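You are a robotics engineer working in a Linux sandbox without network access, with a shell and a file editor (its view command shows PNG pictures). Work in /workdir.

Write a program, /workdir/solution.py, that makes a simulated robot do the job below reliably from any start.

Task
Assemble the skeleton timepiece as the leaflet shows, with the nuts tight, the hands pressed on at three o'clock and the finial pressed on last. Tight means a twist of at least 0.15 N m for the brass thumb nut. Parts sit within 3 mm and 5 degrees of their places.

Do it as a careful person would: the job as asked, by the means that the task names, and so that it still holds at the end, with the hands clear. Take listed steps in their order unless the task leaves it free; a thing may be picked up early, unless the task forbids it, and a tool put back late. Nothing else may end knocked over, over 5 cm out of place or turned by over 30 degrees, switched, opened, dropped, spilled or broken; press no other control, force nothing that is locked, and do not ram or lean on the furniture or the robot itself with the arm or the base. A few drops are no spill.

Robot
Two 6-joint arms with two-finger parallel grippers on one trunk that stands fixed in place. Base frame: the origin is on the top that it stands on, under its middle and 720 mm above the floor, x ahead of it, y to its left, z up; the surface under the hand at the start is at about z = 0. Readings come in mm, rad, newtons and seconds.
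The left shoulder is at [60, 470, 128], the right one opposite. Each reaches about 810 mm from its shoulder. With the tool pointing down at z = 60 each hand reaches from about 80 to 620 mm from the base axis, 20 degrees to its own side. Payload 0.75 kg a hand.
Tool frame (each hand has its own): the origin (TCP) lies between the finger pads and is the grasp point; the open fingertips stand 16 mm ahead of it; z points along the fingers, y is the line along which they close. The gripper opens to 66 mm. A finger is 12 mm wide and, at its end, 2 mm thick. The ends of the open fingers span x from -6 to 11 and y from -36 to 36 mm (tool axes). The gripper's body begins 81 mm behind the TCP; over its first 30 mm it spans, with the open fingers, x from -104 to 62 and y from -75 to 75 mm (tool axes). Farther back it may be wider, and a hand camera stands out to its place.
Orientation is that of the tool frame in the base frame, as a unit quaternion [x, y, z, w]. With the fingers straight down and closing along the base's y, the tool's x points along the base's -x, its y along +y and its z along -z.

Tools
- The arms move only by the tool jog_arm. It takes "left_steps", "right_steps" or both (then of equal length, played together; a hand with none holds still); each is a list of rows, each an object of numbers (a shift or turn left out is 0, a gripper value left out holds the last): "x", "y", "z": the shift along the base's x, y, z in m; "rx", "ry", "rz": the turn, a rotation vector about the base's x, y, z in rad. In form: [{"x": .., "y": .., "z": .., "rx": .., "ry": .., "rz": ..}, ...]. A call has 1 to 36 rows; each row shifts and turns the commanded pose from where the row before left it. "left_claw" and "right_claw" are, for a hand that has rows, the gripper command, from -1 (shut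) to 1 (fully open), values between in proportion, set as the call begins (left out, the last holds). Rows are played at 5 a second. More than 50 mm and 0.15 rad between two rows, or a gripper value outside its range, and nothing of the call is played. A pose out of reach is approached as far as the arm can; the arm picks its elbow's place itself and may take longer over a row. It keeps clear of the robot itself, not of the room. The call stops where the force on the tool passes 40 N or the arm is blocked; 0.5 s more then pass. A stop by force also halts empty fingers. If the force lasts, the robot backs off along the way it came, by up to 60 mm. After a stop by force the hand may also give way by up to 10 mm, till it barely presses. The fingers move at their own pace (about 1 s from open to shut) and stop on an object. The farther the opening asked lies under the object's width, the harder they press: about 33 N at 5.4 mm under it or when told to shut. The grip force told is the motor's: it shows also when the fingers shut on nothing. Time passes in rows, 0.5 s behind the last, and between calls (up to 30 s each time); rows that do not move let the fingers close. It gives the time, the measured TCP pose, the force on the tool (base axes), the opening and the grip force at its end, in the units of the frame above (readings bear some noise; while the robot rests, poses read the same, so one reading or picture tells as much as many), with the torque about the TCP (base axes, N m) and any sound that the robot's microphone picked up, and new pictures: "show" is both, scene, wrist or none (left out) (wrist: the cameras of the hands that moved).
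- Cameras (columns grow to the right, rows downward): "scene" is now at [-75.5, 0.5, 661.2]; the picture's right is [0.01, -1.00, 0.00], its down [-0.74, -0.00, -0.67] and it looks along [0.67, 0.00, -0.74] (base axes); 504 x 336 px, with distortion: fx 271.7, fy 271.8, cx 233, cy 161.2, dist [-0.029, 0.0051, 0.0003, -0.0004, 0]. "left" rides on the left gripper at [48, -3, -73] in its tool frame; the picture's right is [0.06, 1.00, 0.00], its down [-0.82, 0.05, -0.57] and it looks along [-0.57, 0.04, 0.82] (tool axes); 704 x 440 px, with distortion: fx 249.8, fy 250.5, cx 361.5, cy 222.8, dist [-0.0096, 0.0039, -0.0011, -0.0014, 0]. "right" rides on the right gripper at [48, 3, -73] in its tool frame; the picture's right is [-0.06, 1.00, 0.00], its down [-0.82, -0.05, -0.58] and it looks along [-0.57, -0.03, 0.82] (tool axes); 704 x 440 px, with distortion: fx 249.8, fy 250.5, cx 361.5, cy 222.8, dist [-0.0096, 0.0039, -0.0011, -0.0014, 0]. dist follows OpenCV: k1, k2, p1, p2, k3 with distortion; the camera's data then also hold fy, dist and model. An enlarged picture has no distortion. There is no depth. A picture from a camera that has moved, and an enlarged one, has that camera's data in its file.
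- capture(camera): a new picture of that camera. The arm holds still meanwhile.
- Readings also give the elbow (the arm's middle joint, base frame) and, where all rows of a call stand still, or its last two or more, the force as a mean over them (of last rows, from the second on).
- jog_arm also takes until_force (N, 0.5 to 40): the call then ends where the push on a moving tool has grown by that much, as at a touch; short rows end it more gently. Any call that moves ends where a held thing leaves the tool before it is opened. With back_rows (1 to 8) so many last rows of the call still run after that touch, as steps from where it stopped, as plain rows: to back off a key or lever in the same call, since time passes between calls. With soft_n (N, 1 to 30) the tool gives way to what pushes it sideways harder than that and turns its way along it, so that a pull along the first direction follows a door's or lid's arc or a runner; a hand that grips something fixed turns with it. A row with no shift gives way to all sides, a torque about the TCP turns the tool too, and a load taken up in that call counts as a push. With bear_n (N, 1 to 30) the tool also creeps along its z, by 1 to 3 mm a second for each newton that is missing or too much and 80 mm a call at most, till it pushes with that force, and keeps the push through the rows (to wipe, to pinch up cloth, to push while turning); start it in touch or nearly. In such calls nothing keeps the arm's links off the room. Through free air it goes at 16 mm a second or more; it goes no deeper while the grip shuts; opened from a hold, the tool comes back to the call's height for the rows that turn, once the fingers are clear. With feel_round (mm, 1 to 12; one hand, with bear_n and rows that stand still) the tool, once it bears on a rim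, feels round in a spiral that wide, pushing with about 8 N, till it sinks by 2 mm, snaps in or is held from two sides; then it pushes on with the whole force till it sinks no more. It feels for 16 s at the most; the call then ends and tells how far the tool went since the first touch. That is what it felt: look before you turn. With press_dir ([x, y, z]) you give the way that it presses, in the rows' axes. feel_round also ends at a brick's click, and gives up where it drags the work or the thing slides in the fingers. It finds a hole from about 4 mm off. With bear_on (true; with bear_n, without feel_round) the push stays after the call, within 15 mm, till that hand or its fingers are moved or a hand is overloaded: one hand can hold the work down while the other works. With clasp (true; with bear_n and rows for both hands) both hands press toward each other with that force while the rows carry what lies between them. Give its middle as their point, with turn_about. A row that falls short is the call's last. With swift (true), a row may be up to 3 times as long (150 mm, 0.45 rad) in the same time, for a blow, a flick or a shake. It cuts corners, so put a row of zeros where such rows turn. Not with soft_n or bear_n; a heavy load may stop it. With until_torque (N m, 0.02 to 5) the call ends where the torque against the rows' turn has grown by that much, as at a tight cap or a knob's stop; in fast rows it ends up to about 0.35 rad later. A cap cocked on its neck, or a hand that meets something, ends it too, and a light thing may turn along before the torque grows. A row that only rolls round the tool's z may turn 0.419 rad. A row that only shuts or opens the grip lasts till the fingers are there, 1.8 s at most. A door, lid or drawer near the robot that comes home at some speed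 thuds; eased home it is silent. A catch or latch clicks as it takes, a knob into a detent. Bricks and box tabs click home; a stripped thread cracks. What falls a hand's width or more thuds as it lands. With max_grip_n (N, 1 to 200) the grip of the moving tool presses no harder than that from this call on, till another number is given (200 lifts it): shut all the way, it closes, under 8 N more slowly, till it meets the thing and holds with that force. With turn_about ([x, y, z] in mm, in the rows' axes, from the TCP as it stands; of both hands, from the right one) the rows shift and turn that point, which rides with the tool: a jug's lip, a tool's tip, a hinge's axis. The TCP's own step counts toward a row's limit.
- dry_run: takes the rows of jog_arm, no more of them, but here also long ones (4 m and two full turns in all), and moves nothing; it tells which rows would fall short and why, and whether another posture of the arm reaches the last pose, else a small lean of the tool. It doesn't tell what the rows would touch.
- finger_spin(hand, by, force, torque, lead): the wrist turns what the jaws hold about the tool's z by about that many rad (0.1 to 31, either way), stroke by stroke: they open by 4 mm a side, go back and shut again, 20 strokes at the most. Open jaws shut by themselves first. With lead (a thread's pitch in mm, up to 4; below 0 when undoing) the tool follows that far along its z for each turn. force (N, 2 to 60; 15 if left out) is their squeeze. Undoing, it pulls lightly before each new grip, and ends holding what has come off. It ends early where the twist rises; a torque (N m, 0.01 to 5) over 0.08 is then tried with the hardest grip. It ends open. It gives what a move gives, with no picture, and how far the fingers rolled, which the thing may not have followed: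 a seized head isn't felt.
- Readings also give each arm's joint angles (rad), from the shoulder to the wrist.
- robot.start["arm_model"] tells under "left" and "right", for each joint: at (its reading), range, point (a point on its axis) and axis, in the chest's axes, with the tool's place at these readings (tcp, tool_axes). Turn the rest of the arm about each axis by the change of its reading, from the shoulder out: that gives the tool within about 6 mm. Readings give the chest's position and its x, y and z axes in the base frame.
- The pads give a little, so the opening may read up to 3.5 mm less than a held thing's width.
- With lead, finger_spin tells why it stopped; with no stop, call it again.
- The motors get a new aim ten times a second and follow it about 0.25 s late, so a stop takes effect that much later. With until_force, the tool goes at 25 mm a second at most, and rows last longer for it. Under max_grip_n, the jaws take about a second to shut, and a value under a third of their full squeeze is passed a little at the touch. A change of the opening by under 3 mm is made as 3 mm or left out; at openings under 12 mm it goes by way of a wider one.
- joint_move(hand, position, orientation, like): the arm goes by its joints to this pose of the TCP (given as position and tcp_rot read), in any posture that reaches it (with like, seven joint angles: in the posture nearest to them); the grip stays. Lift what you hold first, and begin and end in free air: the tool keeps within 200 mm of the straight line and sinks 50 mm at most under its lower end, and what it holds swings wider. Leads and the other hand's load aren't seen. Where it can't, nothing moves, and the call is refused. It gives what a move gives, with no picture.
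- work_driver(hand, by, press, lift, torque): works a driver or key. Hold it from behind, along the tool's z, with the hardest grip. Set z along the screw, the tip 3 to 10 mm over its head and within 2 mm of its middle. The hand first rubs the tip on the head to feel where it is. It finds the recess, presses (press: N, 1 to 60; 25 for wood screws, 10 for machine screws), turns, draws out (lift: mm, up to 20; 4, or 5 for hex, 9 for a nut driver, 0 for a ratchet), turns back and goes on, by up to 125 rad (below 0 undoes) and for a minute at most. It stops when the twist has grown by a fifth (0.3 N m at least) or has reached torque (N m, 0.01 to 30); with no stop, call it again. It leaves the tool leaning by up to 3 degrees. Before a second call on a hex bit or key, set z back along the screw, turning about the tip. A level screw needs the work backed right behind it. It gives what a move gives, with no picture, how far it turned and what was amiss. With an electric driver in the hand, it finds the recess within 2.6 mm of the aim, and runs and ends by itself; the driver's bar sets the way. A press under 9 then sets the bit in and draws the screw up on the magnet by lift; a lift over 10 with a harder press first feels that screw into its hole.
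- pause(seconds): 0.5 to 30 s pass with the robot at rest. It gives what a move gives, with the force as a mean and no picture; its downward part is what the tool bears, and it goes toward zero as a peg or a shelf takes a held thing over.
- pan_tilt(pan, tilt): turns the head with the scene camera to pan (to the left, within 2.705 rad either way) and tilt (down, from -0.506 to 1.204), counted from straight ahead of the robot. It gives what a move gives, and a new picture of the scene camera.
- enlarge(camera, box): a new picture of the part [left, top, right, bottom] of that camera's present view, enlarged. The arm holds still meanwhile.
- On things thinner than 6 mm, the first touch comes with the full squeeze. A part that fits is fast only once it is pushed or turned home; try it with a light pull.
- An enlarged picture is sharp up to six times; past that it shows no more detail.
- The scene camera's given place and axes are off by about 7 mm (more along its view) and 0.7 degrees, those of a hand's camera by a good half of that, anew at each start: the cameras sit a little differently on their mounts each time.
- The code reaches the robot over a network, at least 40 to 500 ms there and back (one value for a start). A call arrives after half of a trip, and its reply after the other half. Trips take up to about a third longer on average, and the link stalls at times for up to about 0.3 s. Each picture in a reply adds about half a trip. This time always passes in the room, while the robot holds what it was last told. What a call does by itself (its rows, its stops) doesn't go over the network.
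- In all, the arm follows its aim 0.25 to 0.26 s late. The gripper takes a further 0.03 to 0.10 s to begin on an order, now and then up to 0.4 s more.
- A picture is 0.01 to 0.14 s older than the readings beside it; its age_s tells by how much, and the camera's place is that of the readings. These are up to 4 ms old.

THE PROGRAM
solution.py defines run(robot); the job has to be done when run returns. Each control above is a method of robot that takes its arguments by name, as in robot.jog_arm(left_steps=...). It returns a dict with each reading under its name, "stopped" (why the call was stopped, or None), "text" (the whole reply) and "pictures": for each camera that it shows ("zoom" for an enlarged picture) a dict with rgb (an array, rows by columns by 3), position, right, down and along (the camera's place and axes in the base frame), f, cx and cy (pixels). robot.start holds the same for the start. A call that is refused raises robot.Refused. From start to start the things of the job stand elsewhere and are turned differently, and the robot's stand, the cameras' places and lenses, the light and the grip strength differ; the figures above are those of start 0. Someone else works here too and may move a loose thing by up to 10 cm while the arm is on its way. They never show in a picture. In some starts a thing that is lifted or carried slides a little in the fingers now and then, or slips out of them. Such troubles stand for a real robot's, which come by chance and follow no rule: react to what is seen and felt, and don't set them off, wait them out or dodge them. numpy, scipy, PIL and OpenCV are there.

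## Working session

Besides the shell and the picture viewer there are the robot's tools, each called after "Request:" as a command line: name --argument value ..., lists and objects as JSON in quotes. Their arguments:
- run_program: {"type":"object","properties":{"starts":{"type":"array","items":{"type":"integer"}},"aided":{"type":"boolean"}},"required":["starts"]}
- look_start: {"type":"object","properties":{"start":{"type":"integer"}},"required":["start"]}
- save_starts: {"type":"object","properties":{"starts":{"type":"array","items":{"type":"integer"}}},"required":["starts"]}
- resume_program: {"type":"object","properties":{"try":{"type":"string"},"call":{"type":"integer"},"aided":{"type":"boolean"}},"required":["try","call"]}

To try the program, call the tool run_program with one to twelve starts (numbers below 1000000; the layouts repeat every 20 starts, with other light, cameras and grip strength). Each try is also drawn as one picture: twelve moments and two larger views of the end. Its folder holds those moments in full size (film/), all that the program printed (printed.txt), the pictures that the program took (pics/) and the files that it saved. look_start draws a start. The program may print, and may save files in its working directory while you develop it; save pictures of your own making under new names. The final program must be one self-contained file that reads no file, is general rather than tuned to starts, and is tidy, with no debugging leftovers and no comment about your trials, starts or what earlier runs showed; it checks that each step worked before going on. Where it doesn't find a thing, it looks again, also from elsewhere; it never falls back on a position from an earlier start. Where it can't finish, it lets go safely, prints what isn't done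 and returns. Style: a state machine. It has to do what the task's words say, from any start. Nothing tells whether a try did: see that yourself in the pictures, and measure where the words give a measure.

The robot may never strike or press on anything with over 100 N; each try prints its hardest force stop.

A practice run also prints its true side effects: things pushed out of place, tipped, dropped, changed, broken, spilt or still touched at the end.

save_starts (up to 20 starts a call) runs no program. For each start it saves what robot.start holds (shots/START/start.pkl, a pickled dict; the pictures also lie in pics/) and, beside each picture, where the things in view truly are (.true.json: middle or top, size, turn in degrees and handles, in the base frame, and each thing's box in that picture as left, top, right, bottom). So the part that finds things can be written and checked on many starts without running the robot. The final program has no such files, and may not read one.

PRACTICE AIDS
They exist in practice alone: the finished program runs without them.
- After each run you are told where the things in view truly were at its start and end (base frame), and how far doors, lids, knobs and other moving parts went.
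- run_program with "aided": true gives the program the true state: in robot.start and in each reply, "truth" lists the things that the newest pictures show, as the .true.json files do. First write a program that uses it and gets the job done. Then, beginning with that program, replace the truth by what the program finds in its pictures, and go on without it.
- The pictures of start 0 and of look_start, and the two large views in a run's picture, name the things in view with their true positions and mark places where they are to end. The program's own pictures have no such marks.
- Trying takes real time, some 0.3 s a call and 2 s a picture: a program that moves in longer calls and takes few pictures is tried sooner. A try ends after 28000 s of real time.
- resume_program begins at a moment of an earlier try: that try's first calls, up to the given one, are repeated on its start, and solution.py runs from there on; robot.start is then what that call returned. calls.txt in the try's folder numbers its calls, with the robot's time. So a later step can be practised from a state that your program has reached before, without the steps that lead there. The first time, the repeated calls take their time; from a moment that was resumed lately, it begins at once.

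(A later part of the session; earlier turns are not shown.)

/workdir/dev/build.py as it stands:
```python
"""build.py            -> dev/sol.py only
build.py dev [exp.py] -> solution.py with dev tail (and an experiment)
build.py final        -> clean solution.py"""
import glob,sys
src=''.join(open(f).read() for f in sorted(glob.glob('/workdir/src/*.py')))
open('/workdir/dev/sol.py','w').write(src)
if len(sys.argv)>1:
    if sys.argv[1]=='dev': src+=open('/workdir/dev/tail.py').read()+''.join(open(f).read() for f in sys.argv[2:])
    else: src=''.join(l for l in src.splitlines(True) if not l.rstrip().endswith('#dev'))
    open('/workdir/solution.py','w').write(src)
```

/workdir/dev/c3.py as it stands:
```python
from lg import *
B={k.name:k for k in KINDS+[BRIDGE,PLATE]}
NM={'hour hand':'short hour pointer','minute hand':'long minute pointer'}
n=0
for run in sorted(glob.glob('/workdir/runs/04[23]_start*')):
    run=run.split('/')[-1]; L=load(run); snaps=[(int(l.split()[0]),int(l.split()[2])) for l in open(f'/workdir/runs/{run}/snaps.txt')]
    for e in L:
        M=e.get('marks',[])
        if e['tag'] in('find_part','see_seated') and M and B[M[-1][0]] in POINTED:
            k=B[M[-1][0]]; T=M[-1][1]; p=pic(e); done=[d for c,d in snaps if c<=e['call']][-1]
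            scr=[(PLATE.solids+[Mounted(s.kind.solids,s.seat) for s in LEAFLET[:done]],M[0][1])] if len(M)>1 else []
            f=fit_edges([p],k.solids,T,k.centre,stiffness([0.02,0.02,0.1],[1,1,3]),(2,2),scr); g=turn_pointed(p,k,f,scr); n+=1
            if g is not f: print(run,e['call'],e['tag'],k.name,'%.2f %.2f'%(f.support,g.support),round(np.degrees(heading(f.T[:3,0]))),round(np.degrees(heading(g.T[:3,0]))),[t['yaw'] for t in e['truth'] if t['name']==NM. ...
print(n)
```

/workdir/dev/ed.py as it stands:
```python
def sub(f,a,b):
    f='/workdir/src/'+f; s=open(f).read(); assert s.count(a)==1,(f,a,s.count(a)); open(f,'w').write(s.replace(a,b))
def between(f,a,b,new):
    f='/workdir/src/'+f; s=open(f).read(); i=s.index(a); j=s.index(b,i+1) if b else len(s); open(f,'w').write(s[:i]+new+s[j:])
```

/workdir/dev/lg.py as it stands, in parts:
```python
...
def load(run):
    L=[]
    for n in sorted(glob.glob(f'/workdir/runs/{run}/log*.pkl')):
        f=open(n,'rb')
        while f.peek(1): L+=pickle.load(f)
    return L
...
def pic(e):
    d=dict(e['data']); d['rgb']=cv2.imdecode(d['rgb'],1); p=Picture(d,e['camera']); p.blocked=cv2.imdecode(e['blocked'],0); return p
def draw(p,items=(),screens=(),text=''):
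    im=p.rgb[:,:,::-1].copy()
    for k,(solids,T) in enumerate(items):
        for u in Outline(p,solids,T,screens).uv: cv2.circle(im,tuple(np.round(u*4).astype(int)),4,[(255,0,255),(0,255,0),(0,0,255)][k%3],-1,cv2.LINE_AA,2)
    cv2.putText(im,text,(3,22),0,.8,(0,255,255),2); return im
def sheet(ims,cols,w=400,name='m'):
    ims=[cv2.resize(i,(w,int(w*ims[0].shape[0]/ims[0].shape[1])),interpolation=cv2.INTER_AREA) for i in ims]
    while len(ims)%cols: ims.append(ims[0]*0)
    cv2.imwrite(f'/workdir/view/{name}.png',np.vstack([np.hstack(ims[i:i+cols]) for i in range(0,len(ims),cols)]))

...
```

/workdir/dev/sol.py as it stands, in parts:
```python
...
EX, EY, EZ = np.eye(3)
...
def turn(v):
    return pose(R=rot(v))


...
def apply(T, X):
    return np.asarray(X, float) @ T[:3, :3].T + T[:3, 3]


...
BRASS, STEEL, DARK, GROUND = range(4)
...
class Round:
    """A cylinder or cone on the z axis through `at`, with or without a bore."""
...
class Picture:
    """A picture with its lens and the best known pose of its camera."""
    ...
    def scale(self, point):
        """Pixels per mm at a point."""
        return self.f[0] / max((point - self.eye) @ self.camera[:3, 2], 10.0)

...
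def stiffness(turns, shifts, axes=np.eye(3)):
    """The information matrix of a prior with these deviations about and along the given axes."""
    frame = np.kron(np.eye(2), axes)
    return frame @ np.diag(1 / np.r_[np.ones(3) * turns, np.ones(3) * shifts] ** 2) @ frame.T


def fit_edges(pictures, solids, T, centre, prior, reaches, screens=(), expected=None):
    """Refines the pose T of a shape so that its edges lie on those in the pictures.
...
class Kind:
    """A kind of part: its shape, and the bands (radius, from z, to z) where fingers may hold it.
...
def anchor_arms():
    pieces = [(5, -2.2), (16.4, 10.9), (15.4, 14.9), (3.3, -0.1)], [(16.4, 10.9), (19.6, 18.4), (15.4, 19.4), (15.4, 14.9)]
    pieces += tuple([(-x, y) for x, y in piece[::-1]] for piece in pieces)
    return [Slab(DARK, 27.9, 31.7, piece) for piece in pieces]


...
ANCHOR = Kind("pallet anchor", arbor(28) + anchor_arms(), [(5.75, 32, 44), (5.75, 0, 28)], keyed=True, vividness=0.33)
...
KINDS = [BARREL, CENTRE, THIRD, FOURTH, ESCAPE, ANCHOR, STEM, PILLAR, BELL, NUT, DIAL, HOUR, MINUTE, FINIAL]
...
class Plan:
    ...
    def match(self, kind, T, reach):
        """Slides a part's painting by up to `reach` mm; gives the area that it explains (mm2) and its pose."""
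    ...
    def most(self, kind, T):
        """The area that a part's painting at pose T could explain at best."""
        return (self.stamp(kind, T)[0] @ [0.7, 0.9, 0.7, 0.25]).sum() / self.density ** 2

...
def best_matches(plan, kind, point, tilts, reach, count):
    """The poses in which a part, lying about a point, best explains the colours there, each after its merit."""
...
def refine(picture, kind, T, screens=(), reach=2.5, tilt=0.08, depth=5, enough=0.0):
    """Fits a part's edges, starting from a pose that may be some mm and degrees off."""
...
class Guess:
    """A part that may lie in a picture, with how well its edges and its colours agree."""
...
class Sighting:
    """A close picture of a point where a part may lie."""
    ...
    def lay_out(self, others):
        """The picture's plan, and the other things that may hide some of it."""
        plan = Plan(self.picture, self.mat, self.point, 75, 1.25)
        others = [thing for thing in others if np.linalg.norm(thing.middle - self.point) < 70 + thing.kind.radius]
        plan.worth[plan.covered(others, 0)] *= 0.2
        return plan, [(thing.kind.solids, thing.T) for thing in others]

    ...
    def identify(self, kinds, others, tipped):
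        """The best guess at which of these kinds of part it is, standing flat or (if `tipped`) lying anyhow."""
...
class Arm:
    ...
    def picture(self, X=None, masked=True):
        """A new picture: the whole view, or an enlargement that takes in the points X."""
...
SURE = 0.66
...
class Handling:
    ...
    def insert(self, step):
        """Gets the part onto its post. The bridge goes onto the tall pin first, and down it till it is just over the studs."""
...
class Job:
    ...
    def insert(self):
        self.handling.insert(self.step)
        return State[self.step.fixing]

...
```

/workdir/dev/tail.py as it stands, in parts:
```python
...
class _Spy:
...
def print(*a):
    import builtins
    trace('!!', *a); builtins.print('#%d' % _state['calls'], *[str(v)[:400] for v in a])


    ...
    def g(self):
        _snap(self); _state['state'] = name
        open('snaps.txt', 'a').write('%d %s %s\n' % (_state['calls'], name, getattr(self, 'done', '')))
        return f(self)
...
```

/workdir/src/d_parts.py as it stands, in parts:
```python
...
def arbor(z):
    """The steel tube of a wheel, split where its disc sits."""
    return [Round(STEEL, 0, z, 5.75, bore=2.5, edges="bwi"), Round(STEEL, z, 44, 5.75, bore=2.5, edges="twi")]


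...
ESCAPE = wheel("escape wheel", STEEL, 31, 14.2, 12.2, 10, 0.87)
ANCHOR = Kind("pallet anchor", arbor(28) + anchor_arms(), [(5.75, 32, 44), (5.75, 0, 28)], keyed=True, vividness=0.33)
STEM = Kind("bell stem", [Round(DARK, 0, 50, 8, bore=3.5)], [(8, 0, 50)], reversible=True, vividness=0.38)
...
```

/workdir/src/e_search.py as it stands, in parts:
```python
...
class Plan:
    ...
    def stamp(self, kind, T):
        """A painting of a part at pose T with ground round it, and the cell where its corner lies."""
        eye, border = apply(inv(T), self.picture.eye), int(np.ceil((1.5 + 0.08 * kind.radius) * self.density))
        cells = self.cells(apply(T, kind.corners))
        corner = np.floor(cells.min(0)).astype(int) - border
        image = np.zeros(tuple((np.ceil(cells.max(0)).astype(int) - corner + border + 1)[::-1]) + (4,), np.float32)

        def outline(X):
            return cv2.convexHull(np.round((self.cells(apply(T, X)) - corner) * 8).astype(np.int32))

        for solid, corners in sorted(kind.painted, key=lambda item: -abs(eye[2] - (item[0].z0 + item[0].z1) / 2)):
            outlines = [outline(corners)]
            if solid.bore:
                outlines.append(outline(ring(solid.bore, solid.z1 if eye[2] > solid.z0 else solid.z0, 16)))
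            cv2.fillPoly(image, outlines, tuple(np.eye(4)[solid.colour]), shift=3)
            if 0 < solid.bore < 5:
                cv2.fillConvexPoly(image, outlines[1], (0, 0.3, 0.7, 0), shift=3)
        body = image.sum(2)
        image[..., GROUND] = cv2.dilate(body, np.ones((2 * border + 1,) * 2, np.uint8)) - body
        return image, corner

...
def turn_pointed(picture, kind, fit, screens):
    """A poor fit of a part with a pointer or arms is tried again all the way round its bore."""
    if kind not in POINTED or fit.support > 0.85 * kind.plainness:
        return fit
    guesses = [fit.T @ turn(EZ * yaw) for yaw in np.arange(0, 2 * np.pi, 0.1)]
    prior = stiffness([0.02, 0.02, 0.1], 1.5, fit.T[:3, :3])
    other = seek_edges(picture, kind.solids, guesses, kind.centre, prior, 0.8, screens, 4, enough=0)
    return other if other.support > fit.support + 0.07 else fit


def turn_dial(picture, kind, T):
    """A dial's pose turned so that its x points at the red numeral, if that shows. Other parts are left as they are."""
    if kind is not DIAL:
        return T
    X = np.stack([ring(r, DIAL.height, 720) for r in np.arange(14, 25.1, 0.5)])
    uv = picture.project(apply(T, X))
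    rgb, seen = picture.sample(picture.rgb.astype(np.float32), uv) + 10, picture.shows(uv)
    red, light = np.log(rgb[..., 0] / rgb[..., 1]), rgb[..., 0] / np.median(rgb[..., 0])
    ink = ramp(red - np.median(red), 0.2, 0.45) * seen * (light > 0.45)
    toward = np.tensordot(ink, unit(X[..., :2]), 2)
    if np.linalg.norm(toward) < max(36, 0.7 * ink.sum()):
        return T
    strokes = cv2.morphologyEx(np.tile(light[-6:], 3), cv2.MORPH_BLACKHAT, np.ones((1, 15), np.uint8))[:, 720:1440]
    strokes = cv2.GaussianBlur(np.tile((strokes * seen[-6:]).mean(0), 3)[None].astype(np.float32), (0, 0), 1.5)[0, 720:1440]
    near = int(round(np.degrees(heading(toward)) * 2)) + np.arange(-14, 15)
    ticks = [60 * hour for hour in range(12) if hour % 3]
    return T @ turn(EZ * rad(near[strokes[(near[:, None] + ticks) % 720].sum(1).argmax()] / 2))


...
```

```bash
cd /workdir/dev && python - <<'E'
from ed import *
between('e_search.py','    guesses = [fit.T @ turn(EZ * yaw) for yaw in np.arange(0, 2 * np.pi, 0.1)]','def turn_dial','''    prior, reach = stiffness([0.02, 0.02, 0.1], 1, fit.T[:3, :3]), 2 + 0.5 * picture.scale(fit.pivot)
    other = max((fit_edges([picture], kind.solids, fit.T @ turn(EZ * yaw), kind.centre, prior, (reach, 3, 2), screens)
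                 for yaw in np.arange(0, 2 * np.pi, 0.1)), key=lambda other: (other.support - 0.3) * other.count)
    better = other.support > fit.support + 0.05 and other.support * other.count > 1.08 * fit.support * fit.count
    return other if better else fit


''')
sub('e_search.py','fit.support > 0.85 * kind.plainness','fit.support > 0.8 * kind.plainness')
E
python build.py; time python c3.py
```

```text
043_start32 1249 find_part hour hand 0.62 0.85 -174 164 [165.0]
043_start32 1251 find_part hour hand 0.63 0.79 -168 164 [165.0]
043_start32 1286 find_part hour hand 0.60 0.82 -173 161 [163.0]
043_start32 1288 find_part hour hand 0.64 0.78 -179 161 [163.0]
043_start32 1331 see_seated hour hand 0.29 0.36 -102 -16 [-110.0]
043_start32 1380 see_seated hour hand 0.25 0.31 -72 151 [-87.0]
043_start37 1172 see_seated hour hand 0.64 0.76 -66 -54 [-55.0]
043_start37 1192 see_seated hour hand 0.69 0.83 -55 -49 [-48.0]
043_start37 1196 find_part hour hand 0.62 0.73 -60 -48 [-48.0]
043_start37 1198 find_part hour hand 0.64 0.73 -53 -47 [-48.0]
043_start37 1208 see_seated hour hand 0.69 0.78 -51 -46 [-47.0]
244
real	0m50.048s
user	0m49.788s
sys	0m0.204s
```

```bash
cd /workdir/dev && cat > c4.py <<'E'
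import sys
from lg import *
if sys.argv[1]=='old':
    sys.path.insert(0,'/tmp'); import sol_043 as S
else: import sol as S
NAME={'short hour pointer':'hour hand','long minute pointer':'minute hand','brass finial':'finial'}
ok=bad=low=0
for run in sorted(glob.glob('/workdir/runs/04[23]_start*')):
    run=run.split('/')[-1]; L=load(run)
    for e in L:
        if e['tag']=='close_look' and e['call']<170:
            d=dict(e['data']); d['rgb']=cv2.imdecode(d['rgb'],1); p=S.Picture(d,e['camera']); p.blocked=cv2.imdecode(e['blocked'],0)
            pt=e['X'].mean(0); g=S.Sighting(p,e['mat'],pt).identify(S.KINDS,[],False)
            near=[t for t in e['truth'] if np.hypot(*(np.array(t['centre'])-pt)[:2])<25 and t['tilt']<3 and NAME.get(t['name'],t['name']) in [k.name for k in KINDS]]
            if g and g.trust>SURE:
                m=apply(g.T,g.kind.centre)
                if any(NAME.get(t['name'],t['name'])==g.kind.name and np.linalg.norm(m-t['centre'])<12 for t in e['truth']): ok+=1
                else: bad+=1; print('BAD',run,e['call'],g.kind.name,round(g.trust,2),m.round(),[(t['name'],t['tilt']) for t in e['truth'] if np.linalg.norm(m-t['centre'])<25])
            elif near: low+=1; print('low',run,e['call'],g and (g.kind.name,round(g.trust,2)),[t['name'] for t in near])
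print(sys.argv[1],ok,bad,low)
E
(python c4.py old > /tmp/old.txt 2>&1 &) ; time python c4.py new > /tmp/new.txt 2>&1; sleep 10; cat /tmp/old.txt /tmp/new.txt
```

```text
low 042_start27 117 ('clock face', np.float64(0.53)) ['long minute pointer']
low 042_start27 129 ('clock face', np.float64(0.41)) ['long minute pointer']
low 042_start28 117 ('clock face', np.float64(0.44)) ['long minute pointer']
low 042_start31 76 ('mainspring barrel', np.float64(0.36)) ['mainspring barrel']
low 042_start31 82 ('mainspring barrel', np.float64(0.55)) ['mainspring barrel']
low 042_start31 86 ('mainspring barrel', np.float64(0.38)) ['mainspring barrel']
BAD 042_start31 121 finial 1.01 [ 521. -427.   17.] []
BAD 042_start31 123 minute hand 0.94 [ 488. -366.   15.] []
low 042_start31 130 ('mainspring barrel', np.float64(0.41)) ['mainspring barrel']
low 042_start31 132 ('mainspring barrel', np.float64(0.42)) ['mainspring barrel']
low 042_start31 161 ('mainspring barrel', np.float64(0.52)) ['mainspring barrel']
low 042_start31 163 ('mainspring barrel', np.float64(0.39)) ['mainspring barrel']
low 042_start31 167 ('mainspring barrel', np.float64(0.42)) ['mainspring barrel']
BAD 043_start22 113 hour hand 0.99 [ 381. -190.   15.] [('short hour pointer', 0)]
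BAD 043_start22 117 minute hand 0.87 [ 442. -330.   15.] []
BAD 043_start22 119 finial 1.04 [ 480. -320.   17.] []
BAD 043_start22 127 minute hand 0.75 [ 442. -330.   15.] []
low 043_start24 121 ('clock face', np.float64(0.28)) ['long minute pointer']
low 043_start24 129 ('clock face', np.float64(0.32)) ['long minute pointer']
low 043_start24 137 ('clock face', np.float64(0.35)) ['long minute pointer']
BAD 043_start32 121 finial 1.03 [ 484. -284.   17.] []
BAD 043_start36 121 hour hand 0.93 [ 445. -197.   15.] [('short hour pointer', 0)]
low 043_start37 84 ('escape wheel', np.float64(0.16)) ['pallet anchor']
BAD 043_start37 123 finial 1.04 [ 465. -365.   17.] []
old 240 9 15
low 042_start27 117 ('clock face', np.float64(0.53)) ['long minute pointer']
low 042_start28 117 ('clock face', np.float64(0.44)) ['long minute pointer']
low 042_start31 76 ('mainspring barrel', np.float64(0.36)) ['mainspring barrel']
low 042_start31 82 ('mainspring barrel', np.float64(0.55)) ['mainspring barrel']
low 042_start31 86 ('mainspring barrel', np.float64(0.38)) ['mainspring barrel']
BAD 042_start31 121 finial 1.01 [ 521. -427.   17.] []
BAD 042_start31 123 minute hand 0.94 [ 488. -366.   15.] []
low 042_start31 130 ('mainspring barrel', np.float64(0.52)) ['mainspring barrel']
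low 042_start31 132 ('mainspring barrel', np.float64(0.51)) ['mainspring barrel']
low 042_start31 161 ('mainspring barrel', np.float64(0.52)) ['mainspring barrel']
low 042_start31 163 ('mainspring barrel', np.float64(0.61)) ['mainspring barrel']
low 042_start31 167 ('mainspring barrel', np.float64(0.5)) ['mainspring barrel']
BAD 043_start22 113 hour hand 0.99 [ 381. -190.   15.] [('short hour pointer', 0)]
BAD 043_start22 117 minute hand 0.87 [ 442. -330.   15.] []
BAD 043_start22 119 finial 1.04 [ 480. -320.   17.] []
BAD 043_start22 127 minute hand 0.75 [ 442. -330.   15.] []
low 043_start24 121 ('clock face', np.float64(0.28)) ['long minute pointer']
low 043_start24 129 ('clock face', np.float64(0.32)) ['long minute pointer']
low 043_start24 137 ('clock face', np.float64(0.35)) ['long minute pointer']
BAD 043_start32 121 finial 1.03 [ 484. -284.   17.] []
BAD 043_start36 121 hour hand 0.93 [ 445. -197.   15.] [('short hour pointer', 0)]
low 043_start37 84 ('escape wheel', np.float64(0.16)) ['pallet anchor']
BAD 043_start37 123 finial 1.04 [ 465. -365.   17.] []
new 241 9 14
real	3m5.205s
user	3m3.135s
sys	0m0.303s
```

```bash
cd /workdir/dev && grep -E "hunch|missing|==|!!" ../runs/042_start31/trace.txt | head -12 | cut -c1-160; cat > c5.py <<'E'
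from lg import *
ims=[]
for run,cs in ('042_start31',(76,82,86,130,161,163)),('043_start37',(84,)),('043_start24',(121,)):
  for e in load(run):
    if e['call'] in cs:
        pt=e['X'].mean(0); s=Sighting(pic(e),e['mat'],pt); g=s.identify(KINDS,[],False); plan,_=s.lay_out([])
        f=refine(s.picture,g.kind,g.T,(),tilt=0)
        print(e['call'],e['mat'],g.kind.name,g.trust,f.support,plan.match(g.kind,f.T,1)[0]/plan.most(g.kind,f.T)/g.kind.vividness,apply(g.T,g.kind.centre),[(t['name'],t['centre'],t['tilt']) for t in e['truth'] if np.linalg.norm(pt-t['centre'])<30])
        ims.append(draw(s.picture,[(g.kind.solids,f.T)],text=str(e['call'])))
sheet(ims,4,480)
E
python c5.py
```

```text
#130 hunch mainspring barrel [389.7 256.7 33. ] 2.30 0.72 0.57 [([393.0, 257.0, 33.0], -133.0, 2)]
#132 hunch mainspring barrel [389.6 257.1 33. ] 2.35 0.79 0.57 [([393.0, 257.0, 33.0], -133.0, 2)]
#134 hunch brass pillar [245.9 365.1 7.8] 89.61 0.77 0.79 [([248.0, 365.0, 8.0], -172.0, 90)]
#137 hunch escape wheel [553.4 -155.5 9. ] 90.92 0.54 0.33 []
#139 missing [] 18
#139 == mainspring barrel left final cost 0.26 pitch 10 h 24.33 from [389.6 257.1 33. ] 2 to [392.5 24.5 36. ] 0
#153 !! stopped jog_arm stopped in row 6 (left hand): the held thing left the tool; the commanded pose is now the measured one
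#153 !! step 1, pick: stopped in row 6 (left hand): the held thing left the tool; the commanded pose is now the measured one
#163 hunch mainspring barrel [387.6 256.3 33. ] 2.38 0.74 0.48 [([391.0, 256.0, 33.0], -159.0, 2)]
#167 hunch mainspring barrel [387.9 256.1 33. ] 2.40 0.74 0.50 [([391.0, 256.0, 33.0], -159.0, 2)]
#177 hunch mainspring barrel [388. 256.6 33. ] 2.37 0.81 0.52 [([391.0, 256.0, 33.0], -159.0, 2)]
#177 == mainspring barrel left final cost 0.57 pitch 10 h 24.33 from [388. 256.6 33. ] 2 to [392.5 24.5 36. ] 0
76 [105. 140. 162.] mainspring barrel 0.36071425054108214 0.4185769063142173 1.0692861737734147 [390.85 256.46  32.02] [('mainspring barrel', [393.0, 257.0, 33.0], 2)]
82 [105. 140. 162.] mainspring barrel 0.5517481790852107 0.6097922323327455 1.0663460380592873 [390.71 256.21  32.03] [('mainspring barrel', [393.0, 257.0, 33.0], 2)]
86 [105. 140. 162.] mainspring barrel 0.38310694623141855 0.43241472701821476 1.063578062371769 [390.41 256.93  32.04] [('mainspring barrel', [393.0, 257.0, 33.0], 2)]
130 [105. 140. 162.] mainspring barrel 0.5218262644754865 0.6472084479715617 0.9426895986190469 [389.96 256.76  32.08] [('mainspring barrel', [393.0, 257.0, 33.0], 2)]
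161 [ 98. 131. 151.] mainspring barrel 0.5211015147386179 0.38570305218841106 1.087202590035379 [388.07 255.47  32.01] [('mainspring barrel', [391.0, 256.0, 33.0], 2)]
163 [ 98. 131. 151.] mainspring barrel 0.6115574096016763 0.6824398293391799 0.9743880155284953 [387.7  256.    32.02] [('mainspring barrel', [391.0, 256.0, 33.0], 2)]
84 [131. 156. 176.] escape wheel 0.15762624068385245 0.12294363707678516 0.8780521630360286 [535.25 226.29  32.  ] [('pallet anchor', [495.0, 210.0, 32.0], 0)]
121 [127. 163. 185.] clock face 0.27876729890334556 0.28106879458486544 1.0995982098492307 [ 370.29 -455.45    6.71] [('clock face', [372.0, -453.0, 12.0], 21), ('long minute pointer', [363.0, -446.0, 5.0], 0)]
```

View /workdir/view/m.png

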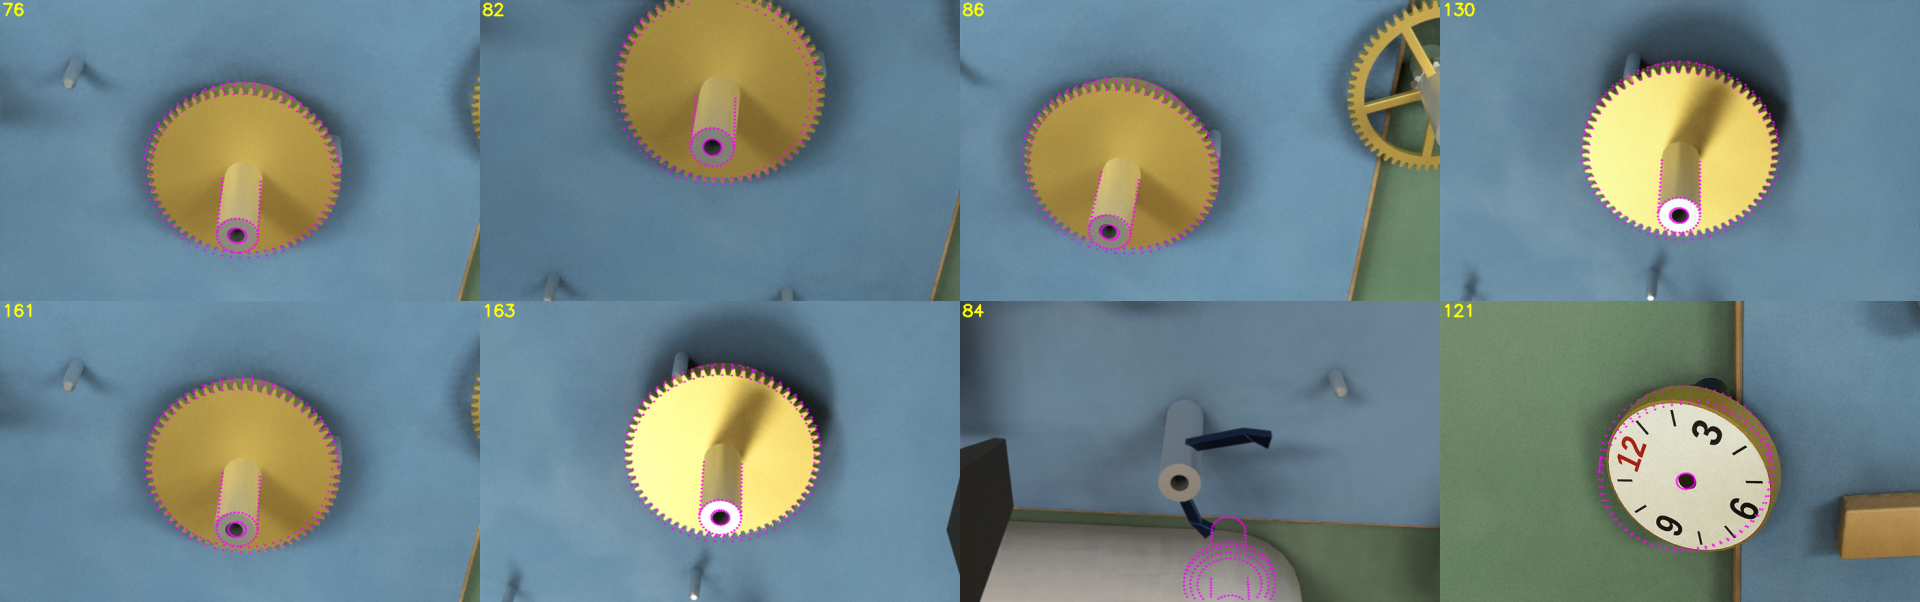

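```bash
cd /workdir/dev && cat > c6.py <<'E'
from lg import *
import sol
if not os.path.exists('/tmp/anch.pkl'):
    E=[]
    for run in sorted(glob.glob('/workdir/runs/0[234]*_start*')):
        run=run.split('/')[-1]
        try: L=load(run)
        except Exception: continue
        for e in L:
            if e['tag']=='close_look' and e['call']<170 and e['truth'] and e.get('X') is not None:
                pt=e['X'].mean(0); t=[t for t in e['truth'] if t['name']=='pallet anchor' and np.hypot(*(np.array(t['centre'])-pt)[:2])<30]
                if t: E.append((run,e,t[0]))
    pickle.dump(E,open('/tmp/anch.pkl','wb'))
E=pickle.load(open('/tmp/anch.pkl','rb'))
A2=Kind("pallet anchor",[Round(None,0,28,5.75,bore=2.5,edges="bwi"),Round(None,28,44,5.75,bore=2.5,edges="twi"),Round(STEEL,43.9,44,5.75,bore=2.5,edges="")]+anchor_arms(),ANCHOR.bands,keyed=True,vividness=0.33)
for run,e,t in E:
    pt=e['X'].mean(0); s=Sighting(pic(e),e['mat'],pt); plan,_=s.lay_out([]); out=[]
    for k in ANCHOR,A2:
        area,T=best_matches(plan,k,pt,[0],30,1)[0]; g=Guess(plan,k,T,[],0)
        out.append('like %.2f area %3.0f trust %.2f err %4.1f'%(area/plan.most(k,T)/k.vividness,area,g.trust,np.hypot(*(apply(g.T,k.centre)-t['centre'])[:2])))
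    print(run,e['call'],t['tilt'],' | '.join(out))
E
python c6.py
```

```text
042_start20 82 0 like 0.92 area 238 trust 0.74 err  6.0 | like 2.09 area 370 trust 0.89 err  6.0
042_start23 83 0 like 0.77 area 198 trust 0.81 err  9.7 | like 1.64 area 311 trust 0.94 err  9.7
042_start25 85 0 like 0.95 area 239 trust 0.83 err  7.3 | like 1.63 area 285 trust 0.98 err  7.3
042_start26 82 0 like 1.05 area 275 trust 0.88 err  8.5 | like 2.05 area 365 trust 1.04 err  8.5
042_start27 82 0 like 1.13 area 265 trust 0.83 err  4.1 | like 2.04 area 359 trust 0.98 err  4.1
042_start28 82 0 like 0.81 area 217 trust 0.81 err  4.4 | like 1.94 area 338 trust 0.94 err  4.4
042_start29 82 0 like 0.83 area 215 trust 0.78 err  6.2 | like 1.94 area 333 trust 0.94 err  6.3
042_start31 78 0 like 0.95 area 232 trust 0.81 err  5.9 | like 1.80 area 323 trust 0.95 err  5.9
043_start21 82 0 like 1.03 area 241 trust 0.83 err  8.1 | like 2.03 area 356 trust 0.98 err  8.1
043_start22 82 0 like 1.20 area 270 trust 0.79 err 11.5 | like 1.87 area 320 trust 0.91 err 11.5
043_start24 82 0 like 0.92 area 235 trust 0.76 err  8.0 | like 2.06 area 365 trust 0.86 err  8.0
043_start30 80 0 like 1.10 area 255 trust 0.85 err 10.1 | like 2.09 area 351 trust 1.02 err 10.1
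043_start32 86 0 like 1.14 area 263 trust 0.85 err  6.3 | like 2.14 area 350 trust 1.02 err  6.3
043_start33 82 0 like 1.05 area 237 trust 0.81 err  7.4 | like 1.97 area 351 trust 0.95 err  7.4
043_start36 84 0 like 0.97 area 254 trust 0.86 err  8.6 | like 2.17 area 393 trust 1.03 err  8.6
043_start37 84 0 like 0.68 area 191 trust 0.07 err 45.9 | like 1.65 area 276 trust 0.91 err  1.4
```

```bash
cd /workdir/dev && python - <<'E'
from ed import *
sub('d_parts.py','''ANCHOR = Kind("pallet anchor", arbor(28) + anchor_arms(), [(5.75, 32, 44), (5.75, 0, 28)], keyed=True, vividness=0.33)''',
'''ANCHOR = Kind("pallet anchor", arbor(28) + [Round(STEEL, 43.9, 44, 5.75, bore=2.5, edges="")] + anchor_arms(),
              [(5.75, 32, 44), (5.75, 0, 28)], keyed=True, vividness=0.36)''')
sub('e_search.py','''        """A painting of a part at pose T with ground round it, and the cell where its corner lies."""''',
'''        """A painting of a part at pose T with ground round it, and the cell where its corner lies.

        The anchor's tube mirrors the mat when it stands upright, so it is left out then.
        """''')
sub('e_search.py','''        for solid, corners in sorted(kind.painted, key''','''        painted = kind.painted[2:] if kind is ANCHOR and T[2, 2] > 0.9 else kind.painted
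        for solid, corners in sorted(painted, key''')
E
python build.py; python c6.py | cut -c1-70; cat t30.py | head -40
```

```text
042_start20 82 0 like 1.92 area 370 trust 0.78 err  6.0 | like 2.09 ar
042_start23 83 0 like 1.51 area 311 trust 0.81 err  9.7 | like 1.64 ar
042_start25 85 0 like 1.49 area 285 trust 0.83 err  7.3 | like 1.63 ar
042_start26 82 0 like 1.88 area 365 trust 0.88 err  8.5 | like 2.05 ar
042_start27 82 0 like 1.87 area 359 trust 0.83 err  4.1 | like 2.04 ar
042_start28 82 0 like 1.77 area 338 trust 0.81 err  4.4 | like 1.94 ar
042_start29 82 0 like 1.78 area 333 trust 0.81 err  6.3 | like 1.94 ar
042_start31 78 0 like 1.65 area 323 trust 0.82 err  5.9 | like 1.80 ar
043_start21 82 0 like 1.86 area 356 trust 0.83 err  8.1 | like 2.03 ar
043_start22 82 0 like 1.71 area 320 trust 0.79 err 11.5 | like 1.87 ar
043_start24 82 0 like 1.89 area 365 trust 0.75 err  8.0 | like 2.06 ar
043_start30 80 0 like 1.91 area 351 trust 0.85 err 10.1 | like 2.09 ar
043_start32 86 0 like 1.96 area 350 trust 0.85 err  6.3 | like 2.14 ar
043_start33 82 0 like 1.81 area 351 trust 0.81 err  7.4 | like 1.97 ar
043_start36 84 0 like 1.99 area 393 trust 0.86 err  8.6 | like 2.17 ar
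043_start37 84 0 like 1.51 area 276 trust 0.77 err  1.4 | like 1.65 ar
"""t30.py RUNNO starts...: offline plan of all steps from the first choose snapshot; prints costly ones"""
from lg import *
src=open('/workdir/solution.py').read(); G={}; exec(src,G); G['trace']=lambda *a:None
class R: start={}; Refused=Exception
def loadjob(run,c=None):
    c=c or int(open('/workdir/runs/%s/snaps.txt'%run).read().split()[0])
    job=G['_resume'](R,run,c); job.scene.tried_grips=[]; return job
def tilt(T): return round(np.degrees(angle(T[:3,2],EZ)))
def chain_for(job,P,st):
    chain=[]; S=job.scene; S.tried_grips=[]
    for k in range(6):
        t=time.process_time()
        m=min((G['plan_move'](job.scout.arms,S,p,st,k) for p in P),key=lambda m:m.cost)
        chain.append('%s%d/%.0f'%(m.arm.side[0],round(np.degrees(m.hold.pitch)) if m.hold else 999,m.cost))
        if time.process_time()-t>6: chain[-1]+='{%.0fs}'%(time.process_time()-t)
        if m.final or not m.hold: break
        a=tilt(m.goal); rest=min(m.part.kind.ways_to_lay(),key=lambda w:abs(np.degrees(w[0])-a))[1]
        chain[-1]+='(t%d>%d>%d)'%(tilt(m.part.T),a,round(np.degrees(rest)))
        T=m.goal
        if abs(np.degrees(rest)-a)>1:
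            ax=unit(cross(EZ,T[:3,2])); Rn=rot(ax*(rest-rad(a)))@T[:3,:3]; k_=m.part.kind
            lvl=apply(T,k_.core)[:,2].min(); mid=apply(T,k_.centre); mid[2]=lvl-((k_.core-k_.centre)@Rn[2]).min(); T=pose(mid-Rn@k_.centre,Rn)
        m.part.T=T; P=[m.part]
    return m,'>'.join(chain)
if __name__=='__main__':
  for s in sys.argv[2:]:
    run='%s_start%s'%(sys.argv[1],s); job=loadjob(run); sc=job.scout; S=job.scene; out=[]; t=time.time()
    for st in G['LEAFLET']:
        P=[p for p in S.parts if p.kind is st.kind and not p.mounted]
        if not P: out.append('MISSING '+st.kind.name); continue
        m,c=chain_for(job,P,st)
        out.append(st.kind.name[:4]+':'+c)
        m.part.T,m.part.mounted=S.plate.T@st.seat,True
        if st.fixing=='SCREW':
            mv,sp=G['plan_strokes'](sc.arms,S,m.part,m.part.T); out[-1]+='[%s%d,%d]'%(mv.arm.side[0],np.degrees(mv.hold.pitch)+.5,len(sp))
    print(run,' '.join(out),'%.0fs'%(time.time()-t),flush=True)
```

```bash
cd /workdir && python dev/build.py dev && python dev/build.py && wc -l src/* solution.py && python -m pyflakes solution.py 2>&1 | head -20; cat dev/stop.txt; ls dev/resume.txt 2>&1
```

```text
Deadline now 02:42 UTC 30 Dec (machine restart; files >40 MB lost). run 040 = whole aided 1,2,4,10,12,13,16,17
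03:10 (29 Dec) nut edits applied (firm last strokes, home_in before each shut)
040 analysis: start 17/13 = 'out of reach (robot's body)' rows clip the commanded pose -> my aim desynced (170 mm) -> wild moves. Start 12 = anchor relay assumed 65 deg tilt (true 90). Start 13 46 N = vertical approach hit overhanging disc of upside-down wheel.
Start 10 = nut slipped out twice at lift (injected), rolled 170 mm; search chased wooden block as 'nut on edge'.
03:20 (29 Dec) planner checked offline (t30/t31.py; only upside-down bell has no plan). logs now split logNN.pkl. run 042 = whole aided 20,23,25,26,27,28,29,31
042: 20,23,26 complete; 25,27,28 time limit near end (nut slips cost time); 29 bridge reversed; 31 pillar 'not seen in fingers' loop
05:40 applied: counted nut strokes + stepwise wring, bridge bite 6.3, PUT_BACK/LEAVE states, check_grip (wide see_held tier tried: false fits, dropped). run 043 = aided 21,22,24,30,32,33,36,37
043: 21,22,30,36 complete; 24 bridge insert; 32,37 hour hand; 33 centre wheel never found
   103 src/a_geometry.py
   165 src/b_shapes.py
   197 src/c_picture.py
   168 src/d_parts.py
   285 src/e_search.py
   352 src/f_arm.py
    82 src/g_plate.py
   124 src/h_scene.py
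   155 src/i_grasp.py
   204 src/j_scout.py
   455 src/k_handle.py
   112 src/l_fasten.py
   222 src/z_job.py
  2790 solution.py
  5414 total
python3.13: No module named pyflakes
99 99 120
dev/resume.txt
```

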